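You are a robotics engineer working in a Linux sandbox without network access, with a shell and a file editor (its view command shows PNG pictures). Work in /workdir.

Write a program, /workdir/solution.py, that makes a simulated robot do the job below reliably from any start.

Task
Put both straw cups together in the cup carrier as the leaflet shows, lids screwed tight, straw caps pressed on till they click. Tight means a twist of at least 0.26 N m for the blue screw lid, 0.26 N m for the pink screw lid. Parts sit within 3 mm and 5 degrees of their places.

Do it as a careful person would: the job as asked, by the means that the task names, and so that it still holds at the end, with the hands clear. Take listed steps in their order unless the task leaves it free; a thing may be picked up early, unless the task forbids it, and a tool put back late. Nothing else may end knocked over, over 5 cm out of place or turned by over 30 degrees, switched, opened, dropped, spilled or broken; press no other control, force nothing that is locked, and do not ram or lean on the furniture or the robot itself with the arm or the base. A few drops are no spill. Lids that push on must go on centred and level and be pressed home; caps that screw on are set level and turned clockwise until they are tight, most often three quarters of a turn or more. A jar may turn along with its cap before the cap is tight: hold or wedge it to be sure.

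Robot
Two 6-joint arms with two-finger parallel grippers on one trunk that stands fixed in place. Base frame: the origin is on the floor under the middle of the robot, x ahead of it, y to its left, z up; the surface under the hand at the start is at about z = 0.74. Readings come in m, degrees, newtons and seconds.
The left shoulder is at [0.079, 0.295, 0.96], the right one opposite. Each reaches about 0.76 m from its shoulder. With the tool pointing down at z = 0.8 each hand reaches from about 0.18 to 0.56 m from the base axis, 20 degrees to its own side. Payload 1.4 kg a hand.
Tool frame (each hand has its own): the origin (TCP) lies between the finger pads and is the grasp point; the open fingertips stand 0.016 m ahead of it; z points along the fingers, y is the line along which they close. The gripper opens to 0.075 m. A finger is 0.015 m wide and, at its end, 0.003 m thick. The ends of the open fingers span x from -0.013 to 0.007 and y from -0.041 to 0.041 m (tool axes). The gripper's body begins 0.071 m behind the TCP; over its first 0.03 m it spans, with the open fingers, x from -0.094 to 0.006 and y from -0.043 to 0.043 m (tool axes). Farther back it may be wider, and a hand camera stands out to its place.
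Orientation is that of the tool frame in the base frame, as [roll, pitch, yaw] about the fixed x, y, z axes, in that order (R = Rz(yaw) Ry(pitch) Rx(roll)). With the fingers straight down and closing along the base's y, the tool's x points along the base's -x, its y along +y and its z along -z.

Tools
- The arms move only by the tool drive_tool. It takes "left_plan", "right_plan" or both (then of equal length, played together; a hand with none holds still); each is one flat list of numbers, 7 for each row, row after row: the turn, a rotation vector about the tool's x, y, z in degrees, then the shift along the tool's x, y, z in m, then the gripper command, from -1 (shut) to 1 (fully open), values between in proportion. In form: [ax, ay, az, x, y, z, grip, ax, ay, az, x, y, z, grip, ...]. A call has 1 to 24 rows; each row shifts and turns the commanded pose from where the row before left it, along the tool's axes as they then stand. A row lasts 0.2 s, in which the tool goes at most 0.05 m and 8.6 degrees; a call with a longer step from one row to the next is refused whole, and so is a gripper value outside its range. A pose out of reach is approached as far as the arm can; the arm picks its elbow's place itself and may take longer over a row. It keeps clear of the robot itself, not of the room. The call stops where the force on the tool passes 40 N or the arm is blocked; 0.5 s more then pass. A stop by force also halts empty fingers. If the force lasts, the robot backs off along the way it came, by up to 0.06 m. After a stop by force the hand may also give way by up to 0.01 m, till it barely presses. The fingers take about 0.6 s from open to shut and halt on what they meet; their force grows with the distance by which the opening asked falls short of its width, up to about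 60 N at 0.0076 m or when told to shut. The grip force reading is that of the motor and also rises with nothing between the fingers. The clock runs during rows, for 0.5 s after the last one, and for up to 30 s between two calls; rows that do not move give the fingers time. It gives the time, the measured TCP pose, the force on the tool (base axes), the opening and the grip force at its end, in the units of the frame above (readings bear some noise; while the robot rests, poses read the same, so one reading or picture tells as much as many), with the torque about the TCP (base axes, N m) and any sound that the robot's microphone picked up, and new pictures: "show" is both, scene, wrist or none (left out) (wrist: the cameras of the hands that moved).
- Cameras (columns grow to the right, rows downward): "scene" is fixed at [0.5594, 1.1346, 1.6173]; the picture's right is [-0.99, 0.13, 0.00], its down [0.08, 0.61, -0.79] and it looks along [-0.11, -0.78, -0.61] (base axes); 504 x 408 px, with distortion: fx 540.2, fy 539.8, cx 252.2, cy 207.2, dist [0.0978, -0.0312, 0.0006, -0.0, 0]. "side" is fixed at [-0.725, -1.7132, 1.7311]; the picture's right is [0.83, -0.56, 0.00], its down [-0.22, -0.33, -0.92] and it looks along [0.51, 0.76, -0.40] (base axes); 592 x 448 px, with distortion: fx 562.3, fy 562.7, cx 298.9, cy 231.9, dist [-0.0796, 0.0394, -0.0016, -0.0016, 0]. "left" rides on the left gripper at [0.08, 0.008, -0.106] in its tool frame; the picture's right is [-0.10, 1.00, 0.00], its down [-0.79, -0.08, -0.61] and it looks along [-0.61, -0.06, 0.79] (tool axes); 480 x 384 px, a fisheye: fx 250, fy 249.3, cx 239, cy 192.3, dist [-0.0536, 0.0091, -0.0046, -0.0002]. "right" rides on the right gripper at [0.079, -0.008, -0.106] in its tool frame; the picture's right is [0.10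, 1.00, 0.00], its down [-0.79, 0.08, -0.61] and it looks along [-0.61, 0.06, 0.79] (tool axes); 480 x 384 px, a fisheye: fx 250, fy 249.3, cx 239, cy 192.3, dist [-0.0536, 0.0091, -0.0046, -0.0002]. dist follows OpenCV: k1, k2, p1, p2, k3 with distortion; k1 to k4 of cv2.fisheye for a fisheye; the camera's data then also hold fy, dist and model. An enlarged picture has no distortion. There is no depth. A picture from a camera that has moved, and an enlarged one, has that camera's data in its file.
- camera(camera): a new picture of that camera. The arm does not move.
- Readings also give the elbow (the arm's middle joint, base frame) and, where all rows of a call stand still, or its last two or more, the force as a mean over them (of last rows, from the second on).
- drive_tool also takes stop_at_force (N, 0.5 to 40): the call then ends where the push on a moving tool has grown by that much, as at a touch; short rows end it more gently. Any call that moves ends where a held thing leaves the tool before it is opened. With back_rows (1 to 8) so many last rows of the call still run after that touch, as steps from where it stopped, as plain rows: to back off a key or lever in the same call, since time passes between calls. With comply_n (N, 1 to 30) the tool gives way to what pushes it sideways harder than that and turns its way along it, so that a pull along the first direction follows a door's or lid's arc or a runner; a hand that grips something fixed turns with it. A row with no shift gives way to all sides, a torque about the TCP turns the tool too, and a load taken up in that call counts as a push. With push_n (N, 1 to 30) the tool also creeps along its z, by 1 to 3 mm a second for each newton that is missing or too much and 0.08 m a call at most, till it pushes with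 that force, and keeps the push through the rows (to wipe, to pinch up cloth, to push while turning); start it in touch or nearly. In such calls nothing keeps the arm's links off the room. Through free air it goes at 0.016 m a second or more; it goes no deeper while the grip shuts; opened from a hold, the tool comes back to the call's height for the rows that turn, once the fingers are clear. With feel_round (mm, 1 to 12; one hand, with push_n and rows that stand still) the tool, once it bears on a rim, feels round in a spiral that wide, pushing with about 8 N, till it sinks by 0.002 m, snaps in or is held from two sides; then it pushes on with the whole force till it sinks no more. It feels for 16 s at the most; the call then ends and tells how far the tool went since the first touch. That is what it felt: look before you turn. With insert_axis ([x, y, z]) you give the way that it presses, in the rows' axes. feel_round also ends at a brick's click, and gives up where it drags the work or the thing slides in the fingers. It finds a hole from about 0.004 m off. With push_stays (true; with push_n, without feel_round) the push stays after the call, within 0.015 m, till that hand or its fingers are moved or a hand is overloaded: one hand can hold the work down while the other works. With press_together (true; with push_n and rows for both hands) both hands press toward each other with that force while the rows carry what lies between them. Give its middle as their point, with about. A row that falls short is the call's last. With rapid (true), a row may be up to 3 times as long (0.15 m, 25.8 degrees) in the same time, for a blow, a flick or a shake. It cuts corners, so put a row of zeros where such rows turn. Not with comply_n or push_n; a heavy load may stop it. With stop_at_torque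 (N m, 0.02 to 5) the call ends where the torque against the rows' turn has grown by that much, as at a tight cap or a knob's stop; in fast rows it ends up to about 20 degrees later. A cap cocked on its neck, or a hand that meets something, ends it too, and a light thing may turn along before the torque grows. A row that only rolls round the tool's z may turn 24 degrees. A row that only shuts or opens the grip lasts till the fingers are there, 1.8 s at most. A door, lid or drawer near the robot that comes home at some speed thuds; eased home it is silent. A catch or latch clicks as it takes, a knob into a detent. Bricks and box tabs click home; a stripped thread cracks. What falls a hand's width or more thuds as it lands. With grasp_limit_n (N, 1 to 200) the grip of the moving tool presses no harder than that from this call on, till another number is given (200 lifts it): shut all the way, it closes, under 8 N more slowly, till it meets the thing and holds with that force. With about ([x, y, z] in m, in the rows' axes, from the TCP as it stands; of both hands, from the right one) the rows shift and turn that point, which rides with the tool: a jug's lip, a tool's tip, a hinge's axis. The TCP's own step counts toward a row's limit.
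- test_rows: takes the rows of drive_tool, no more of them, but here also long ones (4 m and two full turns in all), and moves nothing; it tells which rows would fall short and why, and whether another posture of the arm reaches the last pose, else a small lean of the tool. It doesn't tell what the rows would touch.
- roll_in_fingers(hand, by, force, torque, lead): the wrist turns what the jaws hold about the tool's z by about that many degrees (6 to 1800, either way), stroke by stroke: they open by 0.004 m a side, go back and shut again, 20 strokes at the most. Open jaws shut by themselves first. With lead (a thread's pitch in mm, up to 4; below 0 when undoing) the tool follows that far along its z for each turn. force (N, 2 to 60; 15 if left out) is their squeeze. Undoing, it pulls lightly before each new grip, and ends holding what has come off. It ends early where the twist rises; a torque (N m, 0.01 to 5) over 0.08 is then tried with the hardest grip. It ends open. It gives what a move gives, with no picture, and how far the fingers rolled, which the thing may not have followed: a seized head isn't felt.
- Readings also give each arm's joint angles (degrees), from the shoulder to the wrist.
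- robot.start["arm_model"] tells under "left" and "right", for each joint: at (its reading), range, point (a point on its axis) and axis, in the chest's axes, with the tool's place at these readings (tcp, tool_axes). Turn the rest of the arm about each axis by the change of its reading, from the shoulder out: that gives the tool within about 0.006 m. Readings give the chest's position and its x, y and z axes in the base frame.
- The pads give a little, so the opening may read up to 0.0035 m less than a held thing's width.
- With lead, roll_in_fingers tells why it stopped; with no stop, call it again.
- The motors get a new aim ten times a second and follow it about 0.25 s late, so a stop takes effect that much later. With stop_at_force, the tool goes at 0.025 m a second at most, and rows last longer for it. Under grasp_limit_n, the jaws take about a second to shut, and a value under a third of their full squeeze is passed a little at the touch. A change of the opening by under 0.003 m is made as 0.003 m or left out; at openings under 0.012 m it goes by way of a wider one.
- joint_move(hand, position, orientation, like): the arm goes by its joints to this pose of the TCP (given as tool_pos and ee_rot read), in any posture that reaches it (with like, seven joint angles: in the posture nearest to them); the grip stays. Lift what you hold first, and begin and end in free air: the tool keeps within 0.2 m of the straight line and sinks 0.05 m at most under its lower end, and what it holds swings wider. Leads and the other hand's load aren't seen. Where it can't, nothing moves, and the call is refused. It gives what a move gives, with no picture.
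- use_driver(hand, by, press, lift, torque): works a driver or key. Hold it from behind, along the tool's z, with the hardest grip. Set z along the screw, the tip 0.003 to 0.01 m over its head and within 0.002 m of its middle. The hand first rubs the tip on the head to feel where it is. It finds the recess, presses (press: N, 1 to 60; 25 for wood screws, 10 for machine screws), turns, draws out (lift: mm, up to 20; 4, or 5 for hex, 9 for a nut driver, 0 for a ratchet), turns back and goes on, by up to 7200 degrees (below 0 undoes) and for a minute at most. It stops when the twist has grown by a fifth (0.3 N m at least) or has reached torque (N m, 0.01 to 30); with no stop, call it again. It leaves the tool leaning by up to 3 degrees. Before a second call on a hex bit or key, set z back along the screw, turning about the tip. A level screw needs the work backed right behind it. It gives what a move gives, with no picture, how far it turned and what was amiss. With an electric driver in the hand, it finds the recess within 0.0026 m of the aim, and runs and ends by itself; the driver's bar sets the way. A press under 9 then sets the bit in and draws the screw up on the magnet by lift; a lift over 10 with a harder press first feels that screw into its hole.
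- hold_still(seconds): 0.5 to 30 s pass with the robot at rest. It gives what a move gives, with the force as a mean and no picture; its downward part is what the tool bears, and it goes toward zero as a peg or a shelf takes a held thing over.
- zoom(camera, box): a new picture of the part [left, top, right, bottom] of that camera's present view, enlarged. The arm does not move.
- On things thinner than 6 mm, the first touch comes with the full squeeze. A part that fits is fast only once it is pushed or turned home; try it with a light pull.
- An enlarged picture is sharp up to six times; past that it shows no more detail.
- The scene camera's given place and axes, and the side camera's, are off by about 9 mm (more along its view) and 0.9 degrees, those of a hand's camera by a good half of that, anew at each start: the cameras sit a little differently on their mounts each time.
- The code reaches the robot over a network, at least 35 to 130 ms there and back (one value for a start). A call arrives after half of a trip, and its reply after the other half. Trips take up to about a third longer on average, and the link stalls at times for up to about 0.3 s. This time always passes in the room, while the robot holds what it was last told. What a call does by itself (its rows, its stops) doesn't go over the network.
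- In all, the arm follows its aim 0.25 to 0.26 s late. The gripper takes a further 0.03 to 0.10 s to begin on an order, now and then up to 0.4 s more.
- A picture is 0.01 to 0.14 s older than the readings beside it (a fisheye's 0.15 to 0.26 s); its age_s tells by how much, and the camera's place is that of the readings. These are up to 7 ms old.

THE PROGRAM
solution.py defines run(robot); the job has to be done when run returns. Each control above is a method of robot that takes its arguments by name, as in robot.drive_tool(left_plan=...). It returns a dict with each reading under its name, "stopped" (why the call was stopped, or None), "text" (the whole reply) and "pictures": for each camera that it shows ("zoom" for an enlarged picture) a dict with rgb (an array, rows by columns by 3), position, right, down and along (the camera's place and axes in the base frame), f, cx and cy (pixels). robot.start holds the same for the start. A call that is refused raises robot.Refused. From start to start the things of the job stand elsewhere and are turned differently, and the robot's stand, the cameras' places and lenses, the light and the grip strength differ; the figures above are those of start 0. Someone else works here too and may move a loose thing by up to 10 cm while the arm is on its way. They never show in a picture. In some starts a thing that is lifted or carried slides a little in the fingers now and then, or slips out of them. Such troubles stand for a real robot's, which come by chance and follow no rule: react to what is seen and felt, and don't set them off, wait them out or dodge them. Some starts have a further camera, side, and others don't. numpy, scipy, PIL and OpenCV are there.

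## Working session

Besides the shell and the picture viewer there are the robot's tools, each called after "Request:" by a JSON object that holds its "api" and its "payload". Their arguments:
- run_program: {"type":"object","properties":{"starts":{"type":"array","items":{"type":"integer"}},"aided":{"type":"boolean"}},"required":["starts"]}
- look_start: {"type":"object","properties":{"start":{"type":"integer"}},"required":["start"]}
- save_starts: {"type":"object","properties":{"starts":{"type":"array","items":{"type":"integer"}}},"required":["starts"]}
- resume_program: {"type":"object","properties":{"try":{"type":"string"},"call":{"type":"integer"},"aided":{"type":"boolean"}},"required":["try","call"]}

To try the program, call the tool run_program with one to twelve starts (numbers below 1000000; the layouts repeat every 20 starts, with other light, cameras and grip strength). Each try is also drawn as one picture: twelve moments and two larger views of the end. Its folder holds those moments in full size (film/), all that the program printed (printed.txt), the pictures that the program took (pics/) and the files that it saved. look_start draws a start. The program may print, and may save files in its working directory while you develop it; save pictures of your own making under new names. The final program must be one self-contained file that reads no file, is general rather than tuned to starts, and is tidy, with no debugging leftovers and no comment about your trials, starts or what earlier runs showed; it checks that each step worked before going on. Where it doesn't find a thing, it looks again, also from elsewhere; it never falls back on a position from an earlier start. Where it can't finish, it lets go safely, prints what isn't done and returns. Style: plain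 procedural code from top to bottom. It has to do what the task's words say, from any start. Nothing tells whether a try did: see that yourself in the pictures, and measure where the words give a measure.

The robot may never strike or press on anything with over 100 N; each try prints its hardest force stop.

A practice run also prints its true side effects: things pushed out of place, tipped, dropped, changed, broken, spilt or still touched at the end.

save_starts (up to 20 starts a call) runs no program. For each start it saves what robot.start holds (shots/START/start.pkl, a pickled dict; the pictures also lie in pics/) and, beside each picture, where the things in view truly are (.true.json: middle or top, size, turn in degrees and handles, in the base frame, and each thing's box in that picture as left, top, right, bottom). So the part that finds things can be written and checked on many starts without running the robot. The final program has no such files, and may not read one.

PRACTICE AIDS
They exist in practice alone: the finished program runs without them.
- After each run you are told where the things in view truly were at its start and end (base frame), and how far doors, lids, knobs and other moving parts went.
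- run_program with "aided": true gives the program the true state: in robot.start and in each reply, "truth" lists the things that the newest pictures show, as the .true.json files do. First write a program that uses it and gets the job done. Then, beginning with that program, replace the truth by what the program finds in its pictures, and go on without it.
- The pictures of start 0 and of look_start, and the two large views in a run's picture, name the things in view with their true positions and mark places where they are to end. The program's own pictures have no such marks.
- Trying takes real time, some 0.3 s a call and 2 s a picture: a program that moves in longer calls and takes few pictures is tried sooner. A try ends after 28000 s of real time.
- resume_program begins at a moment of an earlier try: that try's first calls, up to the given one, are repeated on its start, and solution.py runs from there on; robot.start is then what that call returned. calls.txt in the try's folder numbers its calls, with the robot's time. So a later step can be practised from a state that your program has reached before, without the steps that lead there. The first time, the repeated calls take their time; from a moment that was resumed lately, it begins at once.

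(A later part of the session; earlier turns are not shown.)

```bash
cd /workdir; cat src/b_vision.py
```

```text
# ---------------------------------------------------------------- shapes (mm)
# Round parts: the outer profile as (radius, height), from the bottom up, and rings marked on
# them as (radius, height, face, which side is the brighter or coloured one).

PROFILE = {
    "bumper": [(28.6, 0), (29.55, 1.5), (29.55, 32)],
    "cup": [(24.3, 0), (26, 1.5), (26, 82), (24.2, 82), (24.2, 94)],
    "basket": [(19, 0), (19, 69.6), (23.5, 69.6), (23.5, 79)],
    "lid": [(29, 0), (29, 22), (27.3, 24.5), (8.2, 24.5), (8.2, 30)],
    "straw": [(3.9, 0), (3.9, 111.5), (6.7, 111.5), (6.7, 114.5), (3.9, 114.5), (3.9, 129), (3.4, 130)],
    "cap": [(9, 0), (9, 19), (5.3, 24)],
}
RINGS = {
    "bumper": [(26.35, 32, "top", 1)],
    "cup": [(20.45, 94, "top", 1)],
    "basket": [(17, 79, "top", 1)],
    "lid": [(5.5, 30, "top", 1)],
    "straw": [],
    "cap": [(4.5, 0, "bottom", 1)],
}
STRIPES = (47.9, 52.4, 56.9, 61.4, 65.9, 70.4)
CARRIER = (100, 49, 16.6)
POCKET = (52, 3, 30.5)
LABEL = (24, -44.7, -32)
STAND = (60, 30, 40)
LEAFLET = (210, 300, 30)
LEAFLET_DISC = (64, 137.5, 52, 21)
EXTENT = {"bumper": 0.034, "cup": 0.054, "basket": 0.046, "lid": 0.033, "straw": 0.066, "cap": 0.016,
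          "carrier": 0.113, "stand": 0.075, "leaflet": 0.37}
CHANNEL = {"blue": 0, "pink": 1, "white": 2, "wood": 3}

# A finger, as (x, y beyond half the opening, z) in the tool frame.
FINGER_EDGE = [(7.3, 7.3, -14.4), (7.6, 1.85, 13.6), (5.8, 0.2, 15.4), (-5.5, 0.0, 14.6), (-33.1, 0.9, -17.3)]
FINGER_BASE = [(4, 4, -56), (7, 25, -45), (7, 31, -66), (6, 7, -70), (-60, 5, -62), (-60, 31, -66)]
CAMERA_AT = np.array([0.0795, 0.0078, -0.1055])
FAINT_GRAIN = 0.0004

edge_cache = {}


def ring(radius, height, middle=(0, 0)):
    """Points on a level circle, and the radial directions there."""
    turn = np.linspace(0, 2 * np.pi, int(max(28, 2.2 * radius)), endpoint=False)
    radial = np.c_[np.cos(turn), np.sin(turn), 0 * turn]
    return radius * radial + [*middle, height], radial


def samples(points, along, inward, channel, face, other=None, grain=1):
    """Edge samples. With two faces they count where the outline runs, else where the face shows.

    Fine edges have a grain (m): they count only in a close fit, and where a pixel is smaller than that.
    """
    columns = [points, along, inward, face, face if other is None else other]
    flags = [channel, other is not None, grain]
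    return np.hstack([np.broadcast_to(c, points.shape) for c in columns] + [np.tile(flags, (len(points), 1))])


def rectangle(x0, x1, y0, y1, height, channel, spacing, sign=1):
    corners = np.array([(x0, y0, height), (x1, y0, height), (x1, y1, height), (x0, y1, height)], float)
    sides = []
    for a, b in zip(corners, np.roll(corners, -1, 0)):
        count = int(max(3, np.linalg.norm(b - a) / spacing))
        points = a + np.outer((np.arange(count) + 0.5) / count, b - a)
        sides.append(samples(points, unit(b - a), sign * np.cross(UP, unit(b - a)), channel, UP))
    return sides


def fixed_edges(kind, colour):
    """The edges of a thing that stay in place whichever way it is seen."""
    channel, light, edges = CHANNEL[colour], CHANNEL["white"], []
    if kind == "carrier":
        x, y, top = CARRIER
        edges += rectangle(-x, x, -y, y, top, light, 5)
        for name, middle in zip(COLOURS, (-POCKET[0], POCKET[0])):
            points, radial = ring(POCKET[2], top, (middle, POCKET[1]))
            edges.append(samples(points, np.cross(UP, radial), radial, light, UP, grain=0.002))
            edges += rectangle(middle - LABEL[0], middle + LABEL[0], *LABEL[1:], top, CHANNEL[name], 3)
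    elif kind == "stand":
        x, y, top = STAND
        for height, face in ((top, UP), (0, -UP)):
            for side in rectangle(-x, x, -y, y, height, channel, 4):
                edges.append(samples(side[:, :3], side[:, 3:6], side[:, 6:9] - face, channel, face, -side[:, 6:9]))
        for corner in np.array([(x, y, 0), (-x, y, 0), (x, -y, 0), (-x, -y, 0)]):
            points = corner + np.outer(np.linspace(3, top - 3, 8), UP)
            edges.append(samples(points, UP, -np.sign(corner), channel, *np.diag(np.sign(corner))[:2]))
    elif kind == "leaflet":
        for name, middle in zip(COLOURS, LEAFLET_DISC):
            points, radial = ring(LEAFLET_DISC[3], 0, (middle, LEAFLET_DISC[2]))
            edges.append(samples(points, np.cross(UP, radial), -radial, CHANNEL[name], UP))
            edges += rectangle(middle - 17, middle + 17, 18.5, 27.5, 0, CHANNEL[name], 4)
        edges += rectangle(30, 171.5, 15.5, 84.5, 0, light, 5, sign=-1)
    else:
        corners = np.array([(0, 0)] + PROFILE[kind] + [(0, PROFILE[kind][-1][1])], float)
        runs = unit(np.diff(corners, axis=0))
        for (radius, height), before, after in zip(corners[1:-1], runs[:-1], runs[1:]):
            if before[0] * after[1] - before[1] * after[0] > 0:
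                points, radial = ring(radius, height)
                a, b = (run[1] * radial - run[0] * UP for run in (before, after))
                edges.append(samples(points, np.cross(UP, radial), -a - b, channel, a, b))
        for radius, height, face, sign in RINGS[kind]:
            points, radial = ring(radius, height)
            edges.append(samples(points, np.cross(UP, radial), sign * radial, light, UP if face == "top" else -UP))
        for i, height in enumerate(STRIPES if kind == "cup" else ()):
            points, radial = ring(PROFILE["cup"][1][0], height)
            edges.append(samples(points, np.cross(UP, radial), UP if i % 2 else -UP, channel, radial, grain=0.0005)[::2])
    return np.vstack(edges)


def edges_of(thing, eye):
    """A thing's edges as seen from a point: places, directions, inward vectors, channels, outline flags, grains."""
    kind, (p, R) = thing["kind"], thing["pose"]
    key = kind, thing["colour"]
    if key not in edge_cache:
        edge_cache[key] = fixed_edges(*key)
    edges, eye = edge_cache[key], 1000 * R.T @ (eye - p)
    view = unit(eye - edges[:, :3])
    a, b = (view * edges[:, 9:12]).sum(1), (view * edges[:, 12:15]).sum(1)
    edges = [edges[np.where(edges[:, 16] > 0, a * b < 0, a > 0.2)]]
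    profile = PROFILE.get(kind, [])
    for (radius, low), (radius_above, high) in zip(profile, profile[1:]):
        if radius == radius_above and np.hypot(*eye[:2]) > 1.3 * radius:
            count = int(max(3, min(high - low, 60) / 2.5))
            heights = low + (high - low) * (np.arange(count) + 0.5) / count
            for sign in (-1, 1):
                turn = np.arctan2(eye[1], eye[0]) + sign * np.arccos(radius / np.hypot(*eye[:2]))
                radial = np.array([np.cos(turn), np.sin(turn), 0])
                edges.append(samples(radius * radial + np.outer(heights, UP), UP, -radial,
                                     CHANNEL[thing["colour"]], radial, radial))
    edges = np.vstack(edges)
    return (p + edges[:, :3] @ (thing.get("squeeze", np.eye(3)) @ R).T / 1000, edges[:, 3:6] @ R.T,
            edges[:, 6:9] @ R.T, edges[:, 15].astype(int), edges[:, 16] > 0, edges[:, 17])


def solids(kind):
    """A thing as cylinders (radius, low, high) or as one box (low corner, high corner)."""
    if kind in PROFILE:
        profile = PROFILE[kind]
        return [((r0 + r1) / 2000, z0 / 1000, z1 / 1000)
                for (r0, z0), (r1, z1) in zip(profile, profile[1:]) if z1 > z0]
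    if kind == "leaflet":
        return [(np.array([-LEAFLET[0], 0, -6]) / 1000, np.array([LEAFLET[0], LEAFLET[1], 0]) / 1000)]
    size = np.array(CARRIER if kind == "carrier" else STAND) / 1000
    return [(size * [-1, -1, 0], size)]


def middle(thing):
    kind = thing["kind"]
    return thing["pose"][0] + thing["pose"][1][:, 2] * (PROFILE[kind][-1][1] / 2000 if kind in PROFILE else 0.008)


def hidden(points, eye, among):
    """Which points have one of these things between them and the eye."""
    covered, sights, skin = np.zeros(len(points), bool), unit(points - eye), 0.0005
    for thing in among:
        toward = middle(thing) - eye
        near = np.flatnonzero(sights @ toward > np.sqrt(max(0, toward @ toward - EXTENT[thing["kind"]] ** 2)))
        if not len(near):
            continue
        p, R = thing["pose"]
        R = np.linalg.solve(thing["squeeze"], R) if "squeeze" in thing else R
        start, ray = (points[near] - p) @ R, (eye - points[near]) @ R + 1e-9
        for solid in solids(thing["kind"]):
            if len(solid) == 2:
                a, b = (solid[0] + skin - start) / ray, (solid[1] - skin - start) / ray
                enter, leave = np.minimum(a, b).max(1), np.maximum(a, b).min(1)
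            else:
                radius, low, high = solid
                a, b = (low + skin / 2 - start[:, 2]) / ray[:, 2], (high - skin / 2 - start[:, 2]) / ray[:, 2]
                run = (ray[:, :2] ** 2).sum(1)
                closest = -(start[:, :2] * ray[:, :2]).sum(1) / run
                half = np.sqrt(np.maximum(closest ** 2 - ((start[:, :2] ** 2).sum(1) - (radius - skin) ** 2) / run, 0))
                enter = np.maximum(np.minimum(a, b), closest - half)
                leave = np.minimum(np.maximum(a, b), closest + half)
            covered[near] |= np.minimum(leave, 1) > np.maximum(enter, 0) + 1e-6
    return covered


def behind_spheres(points, eye, spheres):
    sights, toward = points - eye, spheres[:, :3] - eye
    nearest = np.clip(unit(sights) @ toward.T, 0, np.linalg.norm(sights, axis=1)[:, None])
    return ((toward ** 2).sum(1) - 2 * nearest * (unit(sights) @ toward.T) + nearest ** 2 < spheres[:, 3] ** 2).any(1)


# ---------------------------------------------------------------- pictures

def nominal_mount(hand):
    s = SIDE[hand]
    return CAMERA_AT * [1, s, 1], about("z", 90 + 5.6 * s) @ about("x", -37.74)


def project(picture, points):
    """Pixels of points given in the camera's frame."""
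    x, y, z = points.T
    if picture.get("model") == "fisheye":
        off = np.hypot(x, y) + 1e-12
        turn = np.minimum(np.arctan2(off, z), 1.6)
        scale = turn * np.polyval([*picture["dist"][::-1], 1], turn ** 2) / off
    else:
        scale = 1 / np.maximum(z, 1e-3)
    return np.c_[picture["f"] * x * scale + picture["cx"], picture.get("fy", picture["f"]) * y * scale + picture["cy"]]


def pixels(picture, camera, points):
    return project(picture, (np.atleast_2d(points) - camera[0]) @ camera[1])


def on_level(picture, camera, at, height):
    """Where the rays through pixels of a fisheye picture meet a level plane."""
    x, y = (at[:, 0] - picture["cx"]) / picture["f"], (at[:, 1] - picture["cy"]) / picture["fy"]
    turn = off = np.hypot(x, y) + 1e-9
    for _ in range(5):
        turn = off / np.polyval([*picture["dist"][::-1], 1], turn ** 2)
    rays = np.c_[np.sin(turn) * x / off, np.sin(turn) * y / off, np.cos(turn)] @ camera[1].T
    return camera[0] + rays * (height - camera[0][2]) / np.minimum(rays[:, 2:], -1e-3)


def finger_points(outline, gap, side):
    return (np.array(outline) + [0, 500 * gap, 0]) * [1, side, 1] / 1000


def free_pixels(picture, mount, gap):
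    """Where a picture shows neither the hand's own gripper nor the lens's dark corners."""
    height, width = picture["rgb"].shape[:2]
    free = np.full((height, width), 255, np.uint8)
    if picture.get("model") == "fisheye":
        v, u = np.mgrid[:height, :width]
        free[np.hypot(u - picture["cx"], v - picture["cy"]) > 236] = 0
    body = np.array([(x, y, z) for x in (0.008, -0.09) for y in (-0.05, 0, 0.05) for z in (-0.068, -0.13)])
    parts = [body]
    for side in (-1, 1):
        edge, base = finger_points(FINGER_EDGE, gap, side), finger_points(FINGER_BASE, gap, side)
        parts += [edge, np.vstack([edge[[0, 3, 4]], base])]
    for part in parts:
        part = (part[:, None] + np.linspace(0, 1, 5)[:, None, None, None] * (part - part[:, None])).reshape(-1, 3)
        hull = cv2.convexHull(np.clip(pixels(picture, mount, part), -8000, 8000).astype(np.int32))
        cv2.fillConvexPoly(free, hull, 0)
    margin = 2 * int(1.5 + picture["f"] / 200) + 1
    return cv2.erode(free, np.ones((margin, margin), np.uint8), borderValue=0) > 0


def glare(rgb):
    """How near pixels are to being burnt out, from 0 to 1."""
    return np.clip((rgb.mean(-1) - 205) / 40, 0, 1)


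def prepare(picture, hand, gap):
    """A picture with even colours and a mask of the pixels that show the room."""
    arm = arms[hand]
    image = cv2.GaussianBlur(picture["rgb"].astype(np.float32), (0, 0), 0.7 if picture["f"] < 400 else 1.1)
    return dict(picture, image=image * (1 + (arm["balance"] - 1) * (1 - glare(image))[..., None]),
                free=free_pixels(picture, arm["mount"], gap))


def tones(rgb):
    """How blue, how pink, how bright and how wood-coloured pixels are; a part's edge steps by about 1."""
    r, g, b = np.moveaxis(rgb, -1, 0)
    total, washed = r + g + b + 30, 1 + 1.7 * glare(rgb)
    return np.stack([np.clip((b - r) / total / 0.25, 0, 1),
                     np.clip((r - g + np.minimum(b - g, 0)) / total / 0.09 * washed, 0, 1),
                     np.log(r + g + 20) / 0.22,
                     np.clip(np.minimum(r - b, 2.2 * (g - b)) / total / 0.28, 0, 1.5)], -1)


def find_edges(picture, at, inward, channel, faint, reach):
    """Along each line across an expected edge, the offset of the best step of the right kind.

    At a faint edge, which has its own colour behind it, any step in the shading will do.
    """
    offsets = np.arange(-np.ceil(reach) - 3, np.ceil(reach) + 3.1, 0.5)
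    line = (at[:, None] + inward[:, None] * offsets[:, None]).astype(np.float32)
    rgb = cv2.remap(picture["image"], line[..., 0], line[..., 1], cv2.INTER_LINEAR, borderMode=cv2.BORDER_REPLICATE)
    free = cv2.remap(picture["free"].view(np.uint8), line[..., 0], line[..., 1], cv2.INTER_NEAREST)[:, 4:-4] > 0
    row = np.arange(len(at))
    tone = tones(rgb)[row, :, channel]
    change = rgb[:, 8:] - rgb[:, :-8]
    shading = np.linalg.norm(change, axis=2) / (np.linalg.norm(rgb[:, 4:-4], axis=2) + 40) / 0.07
    step = np.clip(tone[:, 8:] - tone[:, :-8], np.minimum(shading, 0.8) * faint[:, None], 1.5)
    slope = ((rgb[:, 5:-3] - rgb[:, 3:-5]) * unit(change)).sum(2)
    offsets, peak = offsets[4:-4], np.zeros(step.shape, bool)
    peak[:, 1:-1] = (slope[:, 1:-1] >= slope[:, :-2]) & (slope[:, 1:-1] > np.maximum(slope[:, 2:], 1.5))
    score = peak * free * (step > 0.3) * step * np.exp(-0.5 * (offsets / reach) ** 2)
    best = np.clip(score.argmax(1), 1, len(offsets) - 2)
    before, top, after = (slope[row, best + k] for k in (-1, 0, 1))
    offset = offsets[best] + 0.25 * np.clip((before - after) / np.minimum(before - 2 * top + after, -1e-6), -1, 1)
    return offset, np.minimum(step[row, best], 1) * (score[row, best] > 0)


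def measure(picture, camera, edges, reach):
    """Match edges in a picture: which are in view, their offsets and strengths, and d(offset)/d(point)."""
    points, along, inward, channel, faint = edges
    at = pixels(picture, camera, points)
    height, width = picture["free"].shape
    u, v = np.round(at).astype(int).T
    seen = picture["free"][np.clip(v, 0, height - 1), np.clip(u, 0, width - 1)]
    seen &= (points - camera[0]) @ camera[1][:, 2] > 0.02
    if not seen.any():
        return seen, np.zeros(0), np.zeros(0), np.zeros((0, 3))
    at = at[seen]
    slopes = np.stack([pixels(picture, camera, points[seen] + d) - at for d in 1e-5 * np.eye(3)], 2) / 1e-5
    tangent = unit(np.einsum("nij,nj->ni", slopes, along[seen]))
    normal = np.c_[tangent[:, 1], -tangent[:, 0]]
    normal *= np.where(np.einsum("ni,nij,nj->n", normal, slopes, inward[seen]) < 0, -1, 1)[:, None]
    offset, strength = find_edges(picture, at, normal, channel[seen], faint[seen], reach)
    return seen, offset, strength, np.einsum("ni,nij->nj", normal, slopes)


def narrowing(widest):
    return [reach for reach in (22, 16, 12, 9, 7, 5, 4, 3, 2.5) if reach <= widest] + [2, 2]


def match(view, items, blockers, reach):
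    """All matches of the items' edges in a view: points, owners, offsets, strengths and slopes."""
    camera = compose(view["tool"], view["mount"])
    parts = [edges_of(item, camera[0]) for item in items]
    owner = np.concatenate([np.full(len(part[0]), i) for i, part in enumerate(parts)])
    points, along, inward, channel, outline, grain = (np.concatenate(column) for column in zip(*parts))
    among, faint, found = [*items, *blockers], np.zeros(len(points), bool), []
    clear = ~hidden(points, camera[0], among) & ~behind_spheres(points, camera[0], view["other"]) & ((grain == 1) | (reach <= 3))
    for colour in {item["colour"] for item in items}:
        own = np.flatnonzero(clear & outline & (channel == CHANNEL[colour]))
        beyond = camera[0] + 3 * (points[own] - 0.0005 * unit(inward[own]) - camera[0])
        faint[own] = hidden(beyond, camera[0], [thing for thing in among if thing["colour"] == colour])
    grain = np.where(faint, FAINT_GRAIN, grain) / np.linalg.norm(points - camera[0], axis=1)
    for picture in view["pictures"]:
        zoom = max(1, picture["f"] / 250) ** (0.9 if reach > 3 else 0.6)
        use = np.flatnonzero(clear & (grain * picture["f"] > 1))
        seen, offset, strength, slope = measure(picture, camera, [a[use] for a in (points, along, inward, channel, faint)], reach * zoom)
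        found.append((points[use[seen]], owner[use[seen]], offset / zoom, strength, slope / zoom))
    return [np.concatenate(column) for column in zip(*found)]


def fit(views, doubt, items, widest, blockers=()):
    """Fit the views' tool poses and the items' poses to the pictures, in place.

    doubt is the covariance of the tools about their "expected" poses. Each item is a thing with a covariance of its
    own under "doubt"; a "held" one moves with the tool. The items get "shown" (edge samples in
    each view) and "fitting" (those of them that fit). Returns the covariance after the fit.
    """
    first = 6 * len(views)
    prior = block_diag(*[np.linalg.inv(block + 1e-12 * np.eye(len(block)))
                         for block in [doubt] + [item["doubt"] for item in items]])
    riding = np.array([bool(item.get("held")) for item in items])
    total = np.r_[np.ravel([twist_between(view["expected"], view["tool"]) for view in views]), np.zeros(6 * len(items))]
    for reach in narrowing(widest):
        pivots = np.array([item["pose"][0] + item["pose"][1][:, 2] * item.get("pivot", 0) for item in items])
        rows = []
        for v, view in enumerate(views):
            points, owner, offset, strength, slope = match(view, items, blockers, reach)
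            J = np.zeros((len(points), len(prior)))
            J[:, 6 * v:6 * v + 6] = -np.c_[np.cross(points - view["tool"][0], slope), slope] * ~riding[owner, None]
            J[np.arange(len(points))[:, None], first + 6 * owner[:, None] + np.arange(6)] = np.c_[
                np.cross(points - pivots[owner], slope), slope]
            noise = (0.2 + 0.04 * reach) ** 2 + (0.0001 * np.linalg.norm(slope, axis=1)) ** 2
            crowd = np.maximum(1, np.bincount(owner, minlength=len(items))[owner] / 30)
            rows.append((J, offset, strength / noise / crowd, owner * len(views) + v))
        J, offset, weight, group = (np.concatenate(column) for column in zip(*rows))
        step = np.zeros(len(prior))
        for width in (1, 0.6, 0.4, 0.3, 0.3):
            robust = weight / (1 + ((offset - J @ step) / (width * reach)) ** 2) ** 2
            information = J.T @ (J * robust[:, None]) + prior
            step = np.linalg.solve(information, J.T @ (robust * offset) - prior @ total)
        total += step
        before = views[0]["tool"]
        for view, twist in zip(views, step.reshape(-1, 6)):
            view["tool"] = twisted(view["tool"], twist)
        for item, pivot, twist, rides in zip(items, pivots, step[first:].reshape(-1, 6), riding):
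            turn = rot(twist[:3])
            item["pose"] = pivot + twist[3:] + turn @ (item["pose"][0] - pivot), turn @ item["pose"][1]
            if rides:
                item["pose"] = compose(views[0]["tool"], compose(inverse(before), item["pose"]))
    fitting = (weight > 0) & (abs(offset - J @ step) < 1)
    for key, which in (("shown", group), ("fitting", group[fitting])):
        for item, counts in zip(items, np.bincount(which, minlength=len(items) * len(views)).reshape(len(items), -1)):
            item[key] = counts
    return np.linalg.inv(information)


def support(item):
    return item["fitting"].sum() / max(1, item["shown"].sum())


def finger_edges(gap):
    rows = []
    for side in (-1, 1):
        corners = finger_points(FINGER_EDGE, gap, side)
        inside = corners[[0, 1, 3, 4]].mean(0)
        for a, b, count in zip(corners, corners[1:], (24, 6, 10, 24)):
            points = a + np.outer((np.arange(count) + 0.5) / count, b - a)
            rows.append(np.c_[points, np.tile(unit(b - a), (count, 1)), points - inside])
    rows = np.vstack(rows)
    return rows[:, :3], rows[:, 3:6], rows[:, 6:], np.full(len(rows), CHANNEL["white"]), np.zeros(len(rows), bool)


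def calibrate_camera(hand, pictures, gap):
    """Find the camera's colour cast, and its true place on the hand from the open fingers."""
    mount = nominal_mount(hand)
    free = free_pixels(pictures[0], mount, gap)
    free[170:] = False
    grey = np.median(np.concatenate([picture["rgb"][free] for picture in pictures]), axis=0)
    arms[hand]["balance"] = (grey.mean() / grey).astype(np.float32)
    brightest = np.max([picture["rgb"] for picture in pictures], axis=0).astype(np.float32)
    image = cv2.GaussianBlur(np.minimum(brightest, 0.8 * grey.mean()), (0, 0), 0.7)
    picture = dict(pictures[0], image=image, free=np.ones(free.shape, bool))
    edges, total = finger_edges(gap), np.zeros(6)
    prior = np.diag(np.r_[np.radians([0.35] * 3), [0.004] * 3] ** -2.0)
    for reach in narrowing(16):
        seen, offset, strength, slope = measure(picture, mount, edges, reach)
        J, step = -np.c_[np.cross(edges[0][seen] - mount[0], slope), slope], np.zeros(6)
        for width in (1, 0.6, 0.4, 0.3):
            weight = strength / (1 + ((offset - J @ step) / (width * reach)) ** 2) / (0.25 * reach) ** 2
            step = np.linalg.solve(J.T @ (J * weight[:, None]) + prior, J.T @ (weight * offset) - prior @ total)
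        mount, total = twisted(mount, step), total + step
    arms[hand]["mount"] = mount
    return np.mean((strength > 0) & (abs(offset) < 1))
```

```bash
cd /workdir; cat src/c_motion.py
```

```text
# ---------------------------------------------------------------- room for the arms

# The robot's own plate, and what lies beyond the work table: lowest and highest corners.
KEEP_OUT = np.array([[(-0.2, -0.5, 0.8), (0.175, 0.5, 0.895)], [(0.79, -1, 0.7), (1.2, 1, 0.9)],
                     [(0, 0.67, 0.7), (1.2, 1, 0.85)], [(0, -1, 0.7), (1.2, -0.67, 0.85)]])
BODY = np.array([(x, y, -86, 18) for x in (-77, -44, -11) for y in (-36, -12, 12, 36)]
                + [(-44, 0, z, 33) for z in (-115, -145)]
                + [(15, 0, -114, 14), (45, 0, -114, 12), (87, 0, -116, 23)]) / 1000
FINGER = np.array([(x, thick / 2, z, thick / 2)
                   for z, thick in ((14, 3), (7, 4), (0, 5), (-8, 7), (-16, 9), (-26, 15), (-38, 22), (-54, 28))
                   for x in np.linspace(7 - thick / 2, 0.87 * z - 18 + thick / 2, 4)]) / 1000


def placed(spheres, pose):
    return np.c_[spheres[:, :3] @ pose[1].T + pose[0], spheres[:, 3]]


def arm_spheres(hand, q, gap):
    """Spheres (x, y, z, radius) that fill the arm, and those that fill its fingers."""
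    points, axes, tool = chain(hand, q)
    links = np.vstack([np.linspace(points[2], points[3], 6), points[4], points[4] + 0.05 * axes[4]])
    finger = FINGER + [0, gap / 2, 0, 0]
    return (np.vstack([np.c_[links, np.full(len(links), 0.036)], placed(BODY, tool)]),
            placed(np.vstack([finger, finger * [1, -1, 1, 1]]), tool))


def load_spheres(hand):
    """Points all over what a hand holds, in its tool frame."""
    spheres, part = [], things.get(held_by(hand))
    if part is None:
        return np.zeros((0, 4))
    for radius, low, high in solids(part["kind"]):
        for z in np.linspace(low, high, 2 + int((high - low) / 0.015)):
            turns = np.linspace(0, 2 * np.pi, 12 if radius > 0.01 else 3, endpoint=False)
            spheres += [(radius * np.cos(turn), radius * np.sin(turn), z, 0) for turn in turns]
    return placed(np.array(spheres), part["in_hand"])


def boxes_of(named, boxes=()):
    """Things as rounded boxes: names, middles, axes, half sizes and radii."""
    boxes = list(boxes)
    for name, thing in named.items():
        p, R = thing["pose"]
        for solid in solids(thing["kind"]):
            radius, low, high = (solid[0], solid[1] * UP, solid[2] * UP) if len(solid) == 3 else (0, *solid)
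            boxes.append((name, p + R @ (low + high) / 2, R, (high - low) / 2, radius))
    return dict(zip(("names", "middle", "axes", "half", "radius"), map(np.array, zip(*boxes))))


def obstacles(hand, leave_out=(), parked=True):
    """All that a hand may hit: the surroundings, the things and the other arm, parked or as it is."""
    fixed = [("", (low + high) / 2, np.eye(3), (high - low) / 2, 0) for low, high in KEEP_OUT]
    world = boxes_of({name: thing for name, thing in things.items() if name not in leave_out and not thing["held"]}, fixed)
    other = other_hand(hand)
    world["arm"] = arm_spheres(other, PARKED[other] if parked else joints_for(other, true_pose(other)), WIDE_OPEN)
    return world


def distances(spheres, world):
    """The distance of the spheres from each of the boxes."""
    beyond = np.maximum(abs((spheres[:, :3] - world["middle"][:, None]) @ world["axes"]) - world["half"][:, None], 0)
    across = np.maximum(np.hypot(beyond[..., 0], beyond[..., 1]) - world["radius"][:, None], 0)
    return (np.hypot(across, beyond[..., 2]) - spheres[:, 3]).min(1)


def spacing(spheres, others):
    """The distance of each of the spheres from the nearest of some others."""
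    return (cdist(spheres[:, :3], others[:, :3]) - others[:, 3]).min(1) - spheres[:, 3]


def clearance(hand, q, gap, world, touching=None, load=None):
    """How far the arm and its load keep from everything; the fingers may be at the things in touching."""
    body, fingers = arm_spheres(hand, q, gap)
    if load is not None:
        fingers = np.vstack([fingers, placed(load, tool_at(hand, q))])
    gaps = [distances(body, world).min(), (body[:, 2] - body[:, 3]).min() - TABLE]
    if touching is None:
        gaps += [distances(fingers, world).min(), (fingers[:, 2] - fingers[:, 3]).min() - TABLE]
    else:
        gaps.append(distances(fingers, world)[~np.isin(world["names"], touching)].min())
    own, other = np.vstack([body, fingers[::3]]), np.vstack([world["arm"][0], world["arm"][1][::3]])
    return min(*gaps, spacing(own, other).min())


def raised(hand, q, lift):
    """The joints for the tool so much higher, tipped outward as far as the reach needs."""
    p, R = tool_at(hand, q)
    for tip in range(0, 60, 6):
        higher = joints_for(hand, (p + lift * UP, rot(-np.radians(tip) * about("z", q[0])[:, 1]) @ R))
        if joint_room(higher) > min(3, joint_room(q) - 0.1):
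            return higher
    return q


def dense(corners, degrees=2.5):
    path = [corners[0]]
    for a, b in zip(corners, corners[1:]):
        path += list(np.linspace(a, b, 2 + int(abs(b - a).max() / degrees))[1:])


def route(hand, goal):
    """A path of joint angles to a pose, over whatever stands between."""
    start, end, gap = joints_for(hand, true_pose(hand)), joints_for(hand, goal), arms[hand]["gap"]
    world, load = obstacles(hand, parked=False), load_spheres(hand)
    ends = [(tool_at(hand, q)[0], clearance(hand, q, gap, world, load=load) - 0.003) for q in (start, end)]
    lifts = (0, 0.04, 0.08, 0.13, 0.19)
    best, best_margin = None, -0.015
    for first, second in sorted(((a, b) for a in lifts for b in lifts), key=sum):
        path, margin = dense([start, raised(hand, start, first), raised(hand, end, second), end]), 1
        for q in path:
            wanted = min(0.03, *(room + 0.25 * np.linalg.norm((tool_at(hand, q)[0] - p)[:2]) for p, room in ends))
            margin = min(margin, clearance(hand, q, gap, world, load=load) - wanted)
            if margin <= best_margin:
                break
        else:
            best, best_margin = path, margin
            if margin >= 0:
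                break
    if best is None:
        raise Trouble(f"no free way for the {hand} hand")
    return best


# ---------------------------------------------------------------- moving
# Each joint is a spring with friction. Its command is set ahead of the wanted angle by the lag
# that friction causes, and by the deflection that gives a wanted force.

STIFFNESS = np.radians([80, 80, 80, 10, 10, 10])
FRICTION = np.array([0.3, 0.89, 0.51, 0.45, 0.44, 0.43])
FRICTION_ONSET = np.array([0.15, 0.05, 0.07, 0.11, 0.11, 0.08])
SAG = np.array([0, -0.24, 0, -0.07, 0, 0])
WIDE_OPEN = 0.075
PARKED = {hand: np.array([40.0 * SIDE[hand], -5, 100, 70, 0, 0]) for hand in HANDS}


def other_hand(hand):
    return HANDS[1 - HANDS.index(hand)]


def held_by(hand):
    return next((name for name, thing in things.items() if thing["held"] == hand), None)


def joints_read(reply, hand):
    turn = Rotation.from_euler("xyz", reply[hand + "_ee_rot"], degrees=True)
    return joints_for(hand, (np.array(reply[hand + "_tool_pos"]), turn.as_matrix()))


def note(reply):
    heard.append(reply.get("heard") or "")
    for hand, arm in arms.items():
        q = joints_read(reply, hand)
        arm.update(q=q, travel=arm["travel"] + abs(q - arm["q"]), gap=reply[hand + "_finger_gap"],
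                   force=np.array(reply[hand + "_ft_force"]), torque=np.array(reply[hand + "_torque"]))


def send(robot, aims, still=1, **options):
    """Command each hand through its list of joint angles."""
    plans, count = {}, max(map(len, aims.values())) + still
    for hand, path in aims.items():
        arm, rows = arms[hand], []
        for aim in path:
            step = twist_between(tool_at(hand, arm["aim"]), tool_at(hand, aim))
            pose = tool_at(hand, arm["aim"])
            parts = 1 + int(max(np.degrees(np.linalg.norm(step[:3])) / 8.5, np.linalg.norm(step[3:]) / 0.049))
            for _ in range(parts):
                rows.append([*np.degrees(step[:3] @ pose[1]) / parts, *step[3:] @ pose[1] / parts, arm["grip"]])
                pose = twisted(pose, step / parts)
            arm["aim"] = aim
        plans[hand], count = rows, max(count, len(rows) + still)
    for hand, rows in plans.items():
        rows += [[0] * 6 + [arms[hand]["grip"]]] * (count - len(rows))
    for i in range(0, count, 24):
        reply = robot.drive_tool(**{hand + "_plan": np.ravel(rows[i:i + 24]).tolist() for hand, rows in plans.items()},
                                 **options)
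        note(reply)
        if reply["stopped"]:
            for hand in aims:
                arms[hand].update(aim=arms[hand]["q"] + SAG, lag=np.zeros(6))
            raise Trouble(reply["stopped"])


def paced(hand, path, speed):
    """Points on a path of joint angles, one for each row, with a gentle start and end."""
    poses = [tool_at(hand, q) for q in path]
    steps = np.array([twist_between(a, b) for a, b in zip(poses, poses[1:])])
    rows = np.maximum(np.degrees(np.linalg.norm(steps[:, :3], axis=1)) / 7.5, np.linalg.norm(steps[:, 3:], axis=1) / speed / 0.2)
    along = np.r_[0, np.cumsum(rows + 1e-9)]
    count = int(along[-1] + 2.3) if along[-1] > 0.5 else 1
    pace = np.cumsum(np.minimum(1, 0.4 * np.minimum(np.arange(1, count + 1), np.arange(count, 0, -1))))
    return np.array([np.interp(pace / pace[-1] * along[-1], along, column) for column in np.transpose(path)]).T


def deflection(hand, q, force, twist=0):
    """How far the command must lie ahead for the fingers to push down with a force and to twist clockwise."""
    push = -force * UP
    return jacobian(hand, q).T @ np.r_[np.cross(PINCH * tool_at(hand, q)[1][:, 2], push) - twist * UP, push] / STIFFNESS


def follow(robot, paths, speed=0.22, still=1, force=0):
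    """Move along paths of joint angles, which are meant as those of an arm without errors."""
    aims = {}
    for hand, path in paths.items():
        arm, aims[hand] = arms[hand], []
        before = arm["q"]
        for point in paced(hand, path, speed):
            q = true_joints(hand, tool_at(hand, point))
            arm["lag"] = arm["lag"] + (np.sign(q - before) * FRICTION - arm["lag"]) * (1 - np.exp(-abs(q - before) / FRICTION_ONSET))
            aims[hand].append(np.clip(q + arm["lag"] + SAG + deflection(hand, q, force), JOINT_LOW, JOINT_HIGH))
            before = q
    send(robot, aims, still)


def settle_lag(hand, start):
    """After a free move, bring the believed command into line with where the arm has got to."""
    arm = arms[hand]
    trust = np.exp(-abs(arm["q"] - start) / 1.5)
    seen = np.clip(arm["aim"] - arm["q"] - SAG, -1.2 * FRICTION, 1.2 * FRICTION)
    arm["lag"] = trust * seen + (1 - trust) * arm["lag"]
    arm["aim"] = arm["q"] + arm["lag"] + SAG


def line(hand, goal):
    start = true_pose(hand)
    twist = twist_between(start, goal)
    count = 2 + int(np.linalg.norm(twist[3:]) / 0.01 + np.linalg.norm(twist[:3]) / 0.05)
    path = [joints_for(hand, twisted(start, share * twist)) for share in np.linspace(0, 1, count)]
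    if min(map(joint_room, path[1:])) < -1:
        raise Trouble(f"out of the {hand} hand's reach")
    return path


def move_freely(robot, paths, speed=0.22, still=1):
    starts = {hand: arms[hand]["q"] for hand in paths}
    follow(robot, paths, speed, still)
    for hand, start in starts.items():
        settle_lag(hand, start)


def move(robot, hand, goal, speed=0.1, still=1):
    """Move straight to a pose through free air."""
    move_freely(robot, {hand: line(hand, goal)}, speed, still)


def rise(robot, hand, lift):
    """Take the tool up, tipping it if the reach needs that."""
    q = joints_for(hand, true_pose(hand))
    path = [raised(hand, q, share * lift) for share in np.linspace(0, 1, 2 + int(lift / 0.01))]
    move_freely(robot, {hand: path}, 0.08)


def turn_joints(robot, hand, turns):
    """Turn some joints by a little, and leave the others stuck where they are."""
    arm = arms[hand]
    lag = np.where(turns == 0, arm["lag"], np.sign(turns) * FRICTION)
    rows = 1 + int(abs(turns).max() / 0.6)
    send(robot, {hand: np.linspace(arm["aim"], arm["aim"] + turns + 0.8 * (lag - arm["lag"]), rows + 1)[1:]})
    arm["lag"] = lag


def travel(robot, hand, goal):
    """Go to a pose over the things on the table."""
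    move_freely(robot, {hand: route(hand, goal)}, still=2)


def park(robot, hand):
    parked = tool_at(hand, PARKED[hand])
    if np.linalg.norm(true_pose(hand)[0] - parked[0]) > 0.04:
        travel(robot, hand, parked)


def set_gap(robot, hand, gap, rows=3):
    arms[hand]["grip"] = float(np.clip(2 * gap / WIDE_OPEN - 1, -1, 1))
    send(robot, {hand: []}, rows)


def shut(robot, hand, force):
    arms[hand]["grip"] = -1.0
    send(robot, {hand: []}, 5, grasp_limit_n=force)


def press(robot, hand, force, pose=None, rows=4, still=2):
    """Change the push on something that holds the tool at a pose."""
    arm = arms[hand]
    q = arm["q"] if pose is None else true_joints(hand, pose)
    arm["lag"] = np.zeros(6)
    send(robot, {hand: np.linspace(arm["aim"], q + SAG + deflection(hand, q, force), rows + 1)[1:]}, still)


def unload(robot, hand, pose=None):
    press(robot, hand, 0, pose, 3, 1)
    arms[hand]["lag"] = np.clip(arms[hand]["aim"] - arms[hand]["q"] - SAG, -FRICTION, FRICTION)
```

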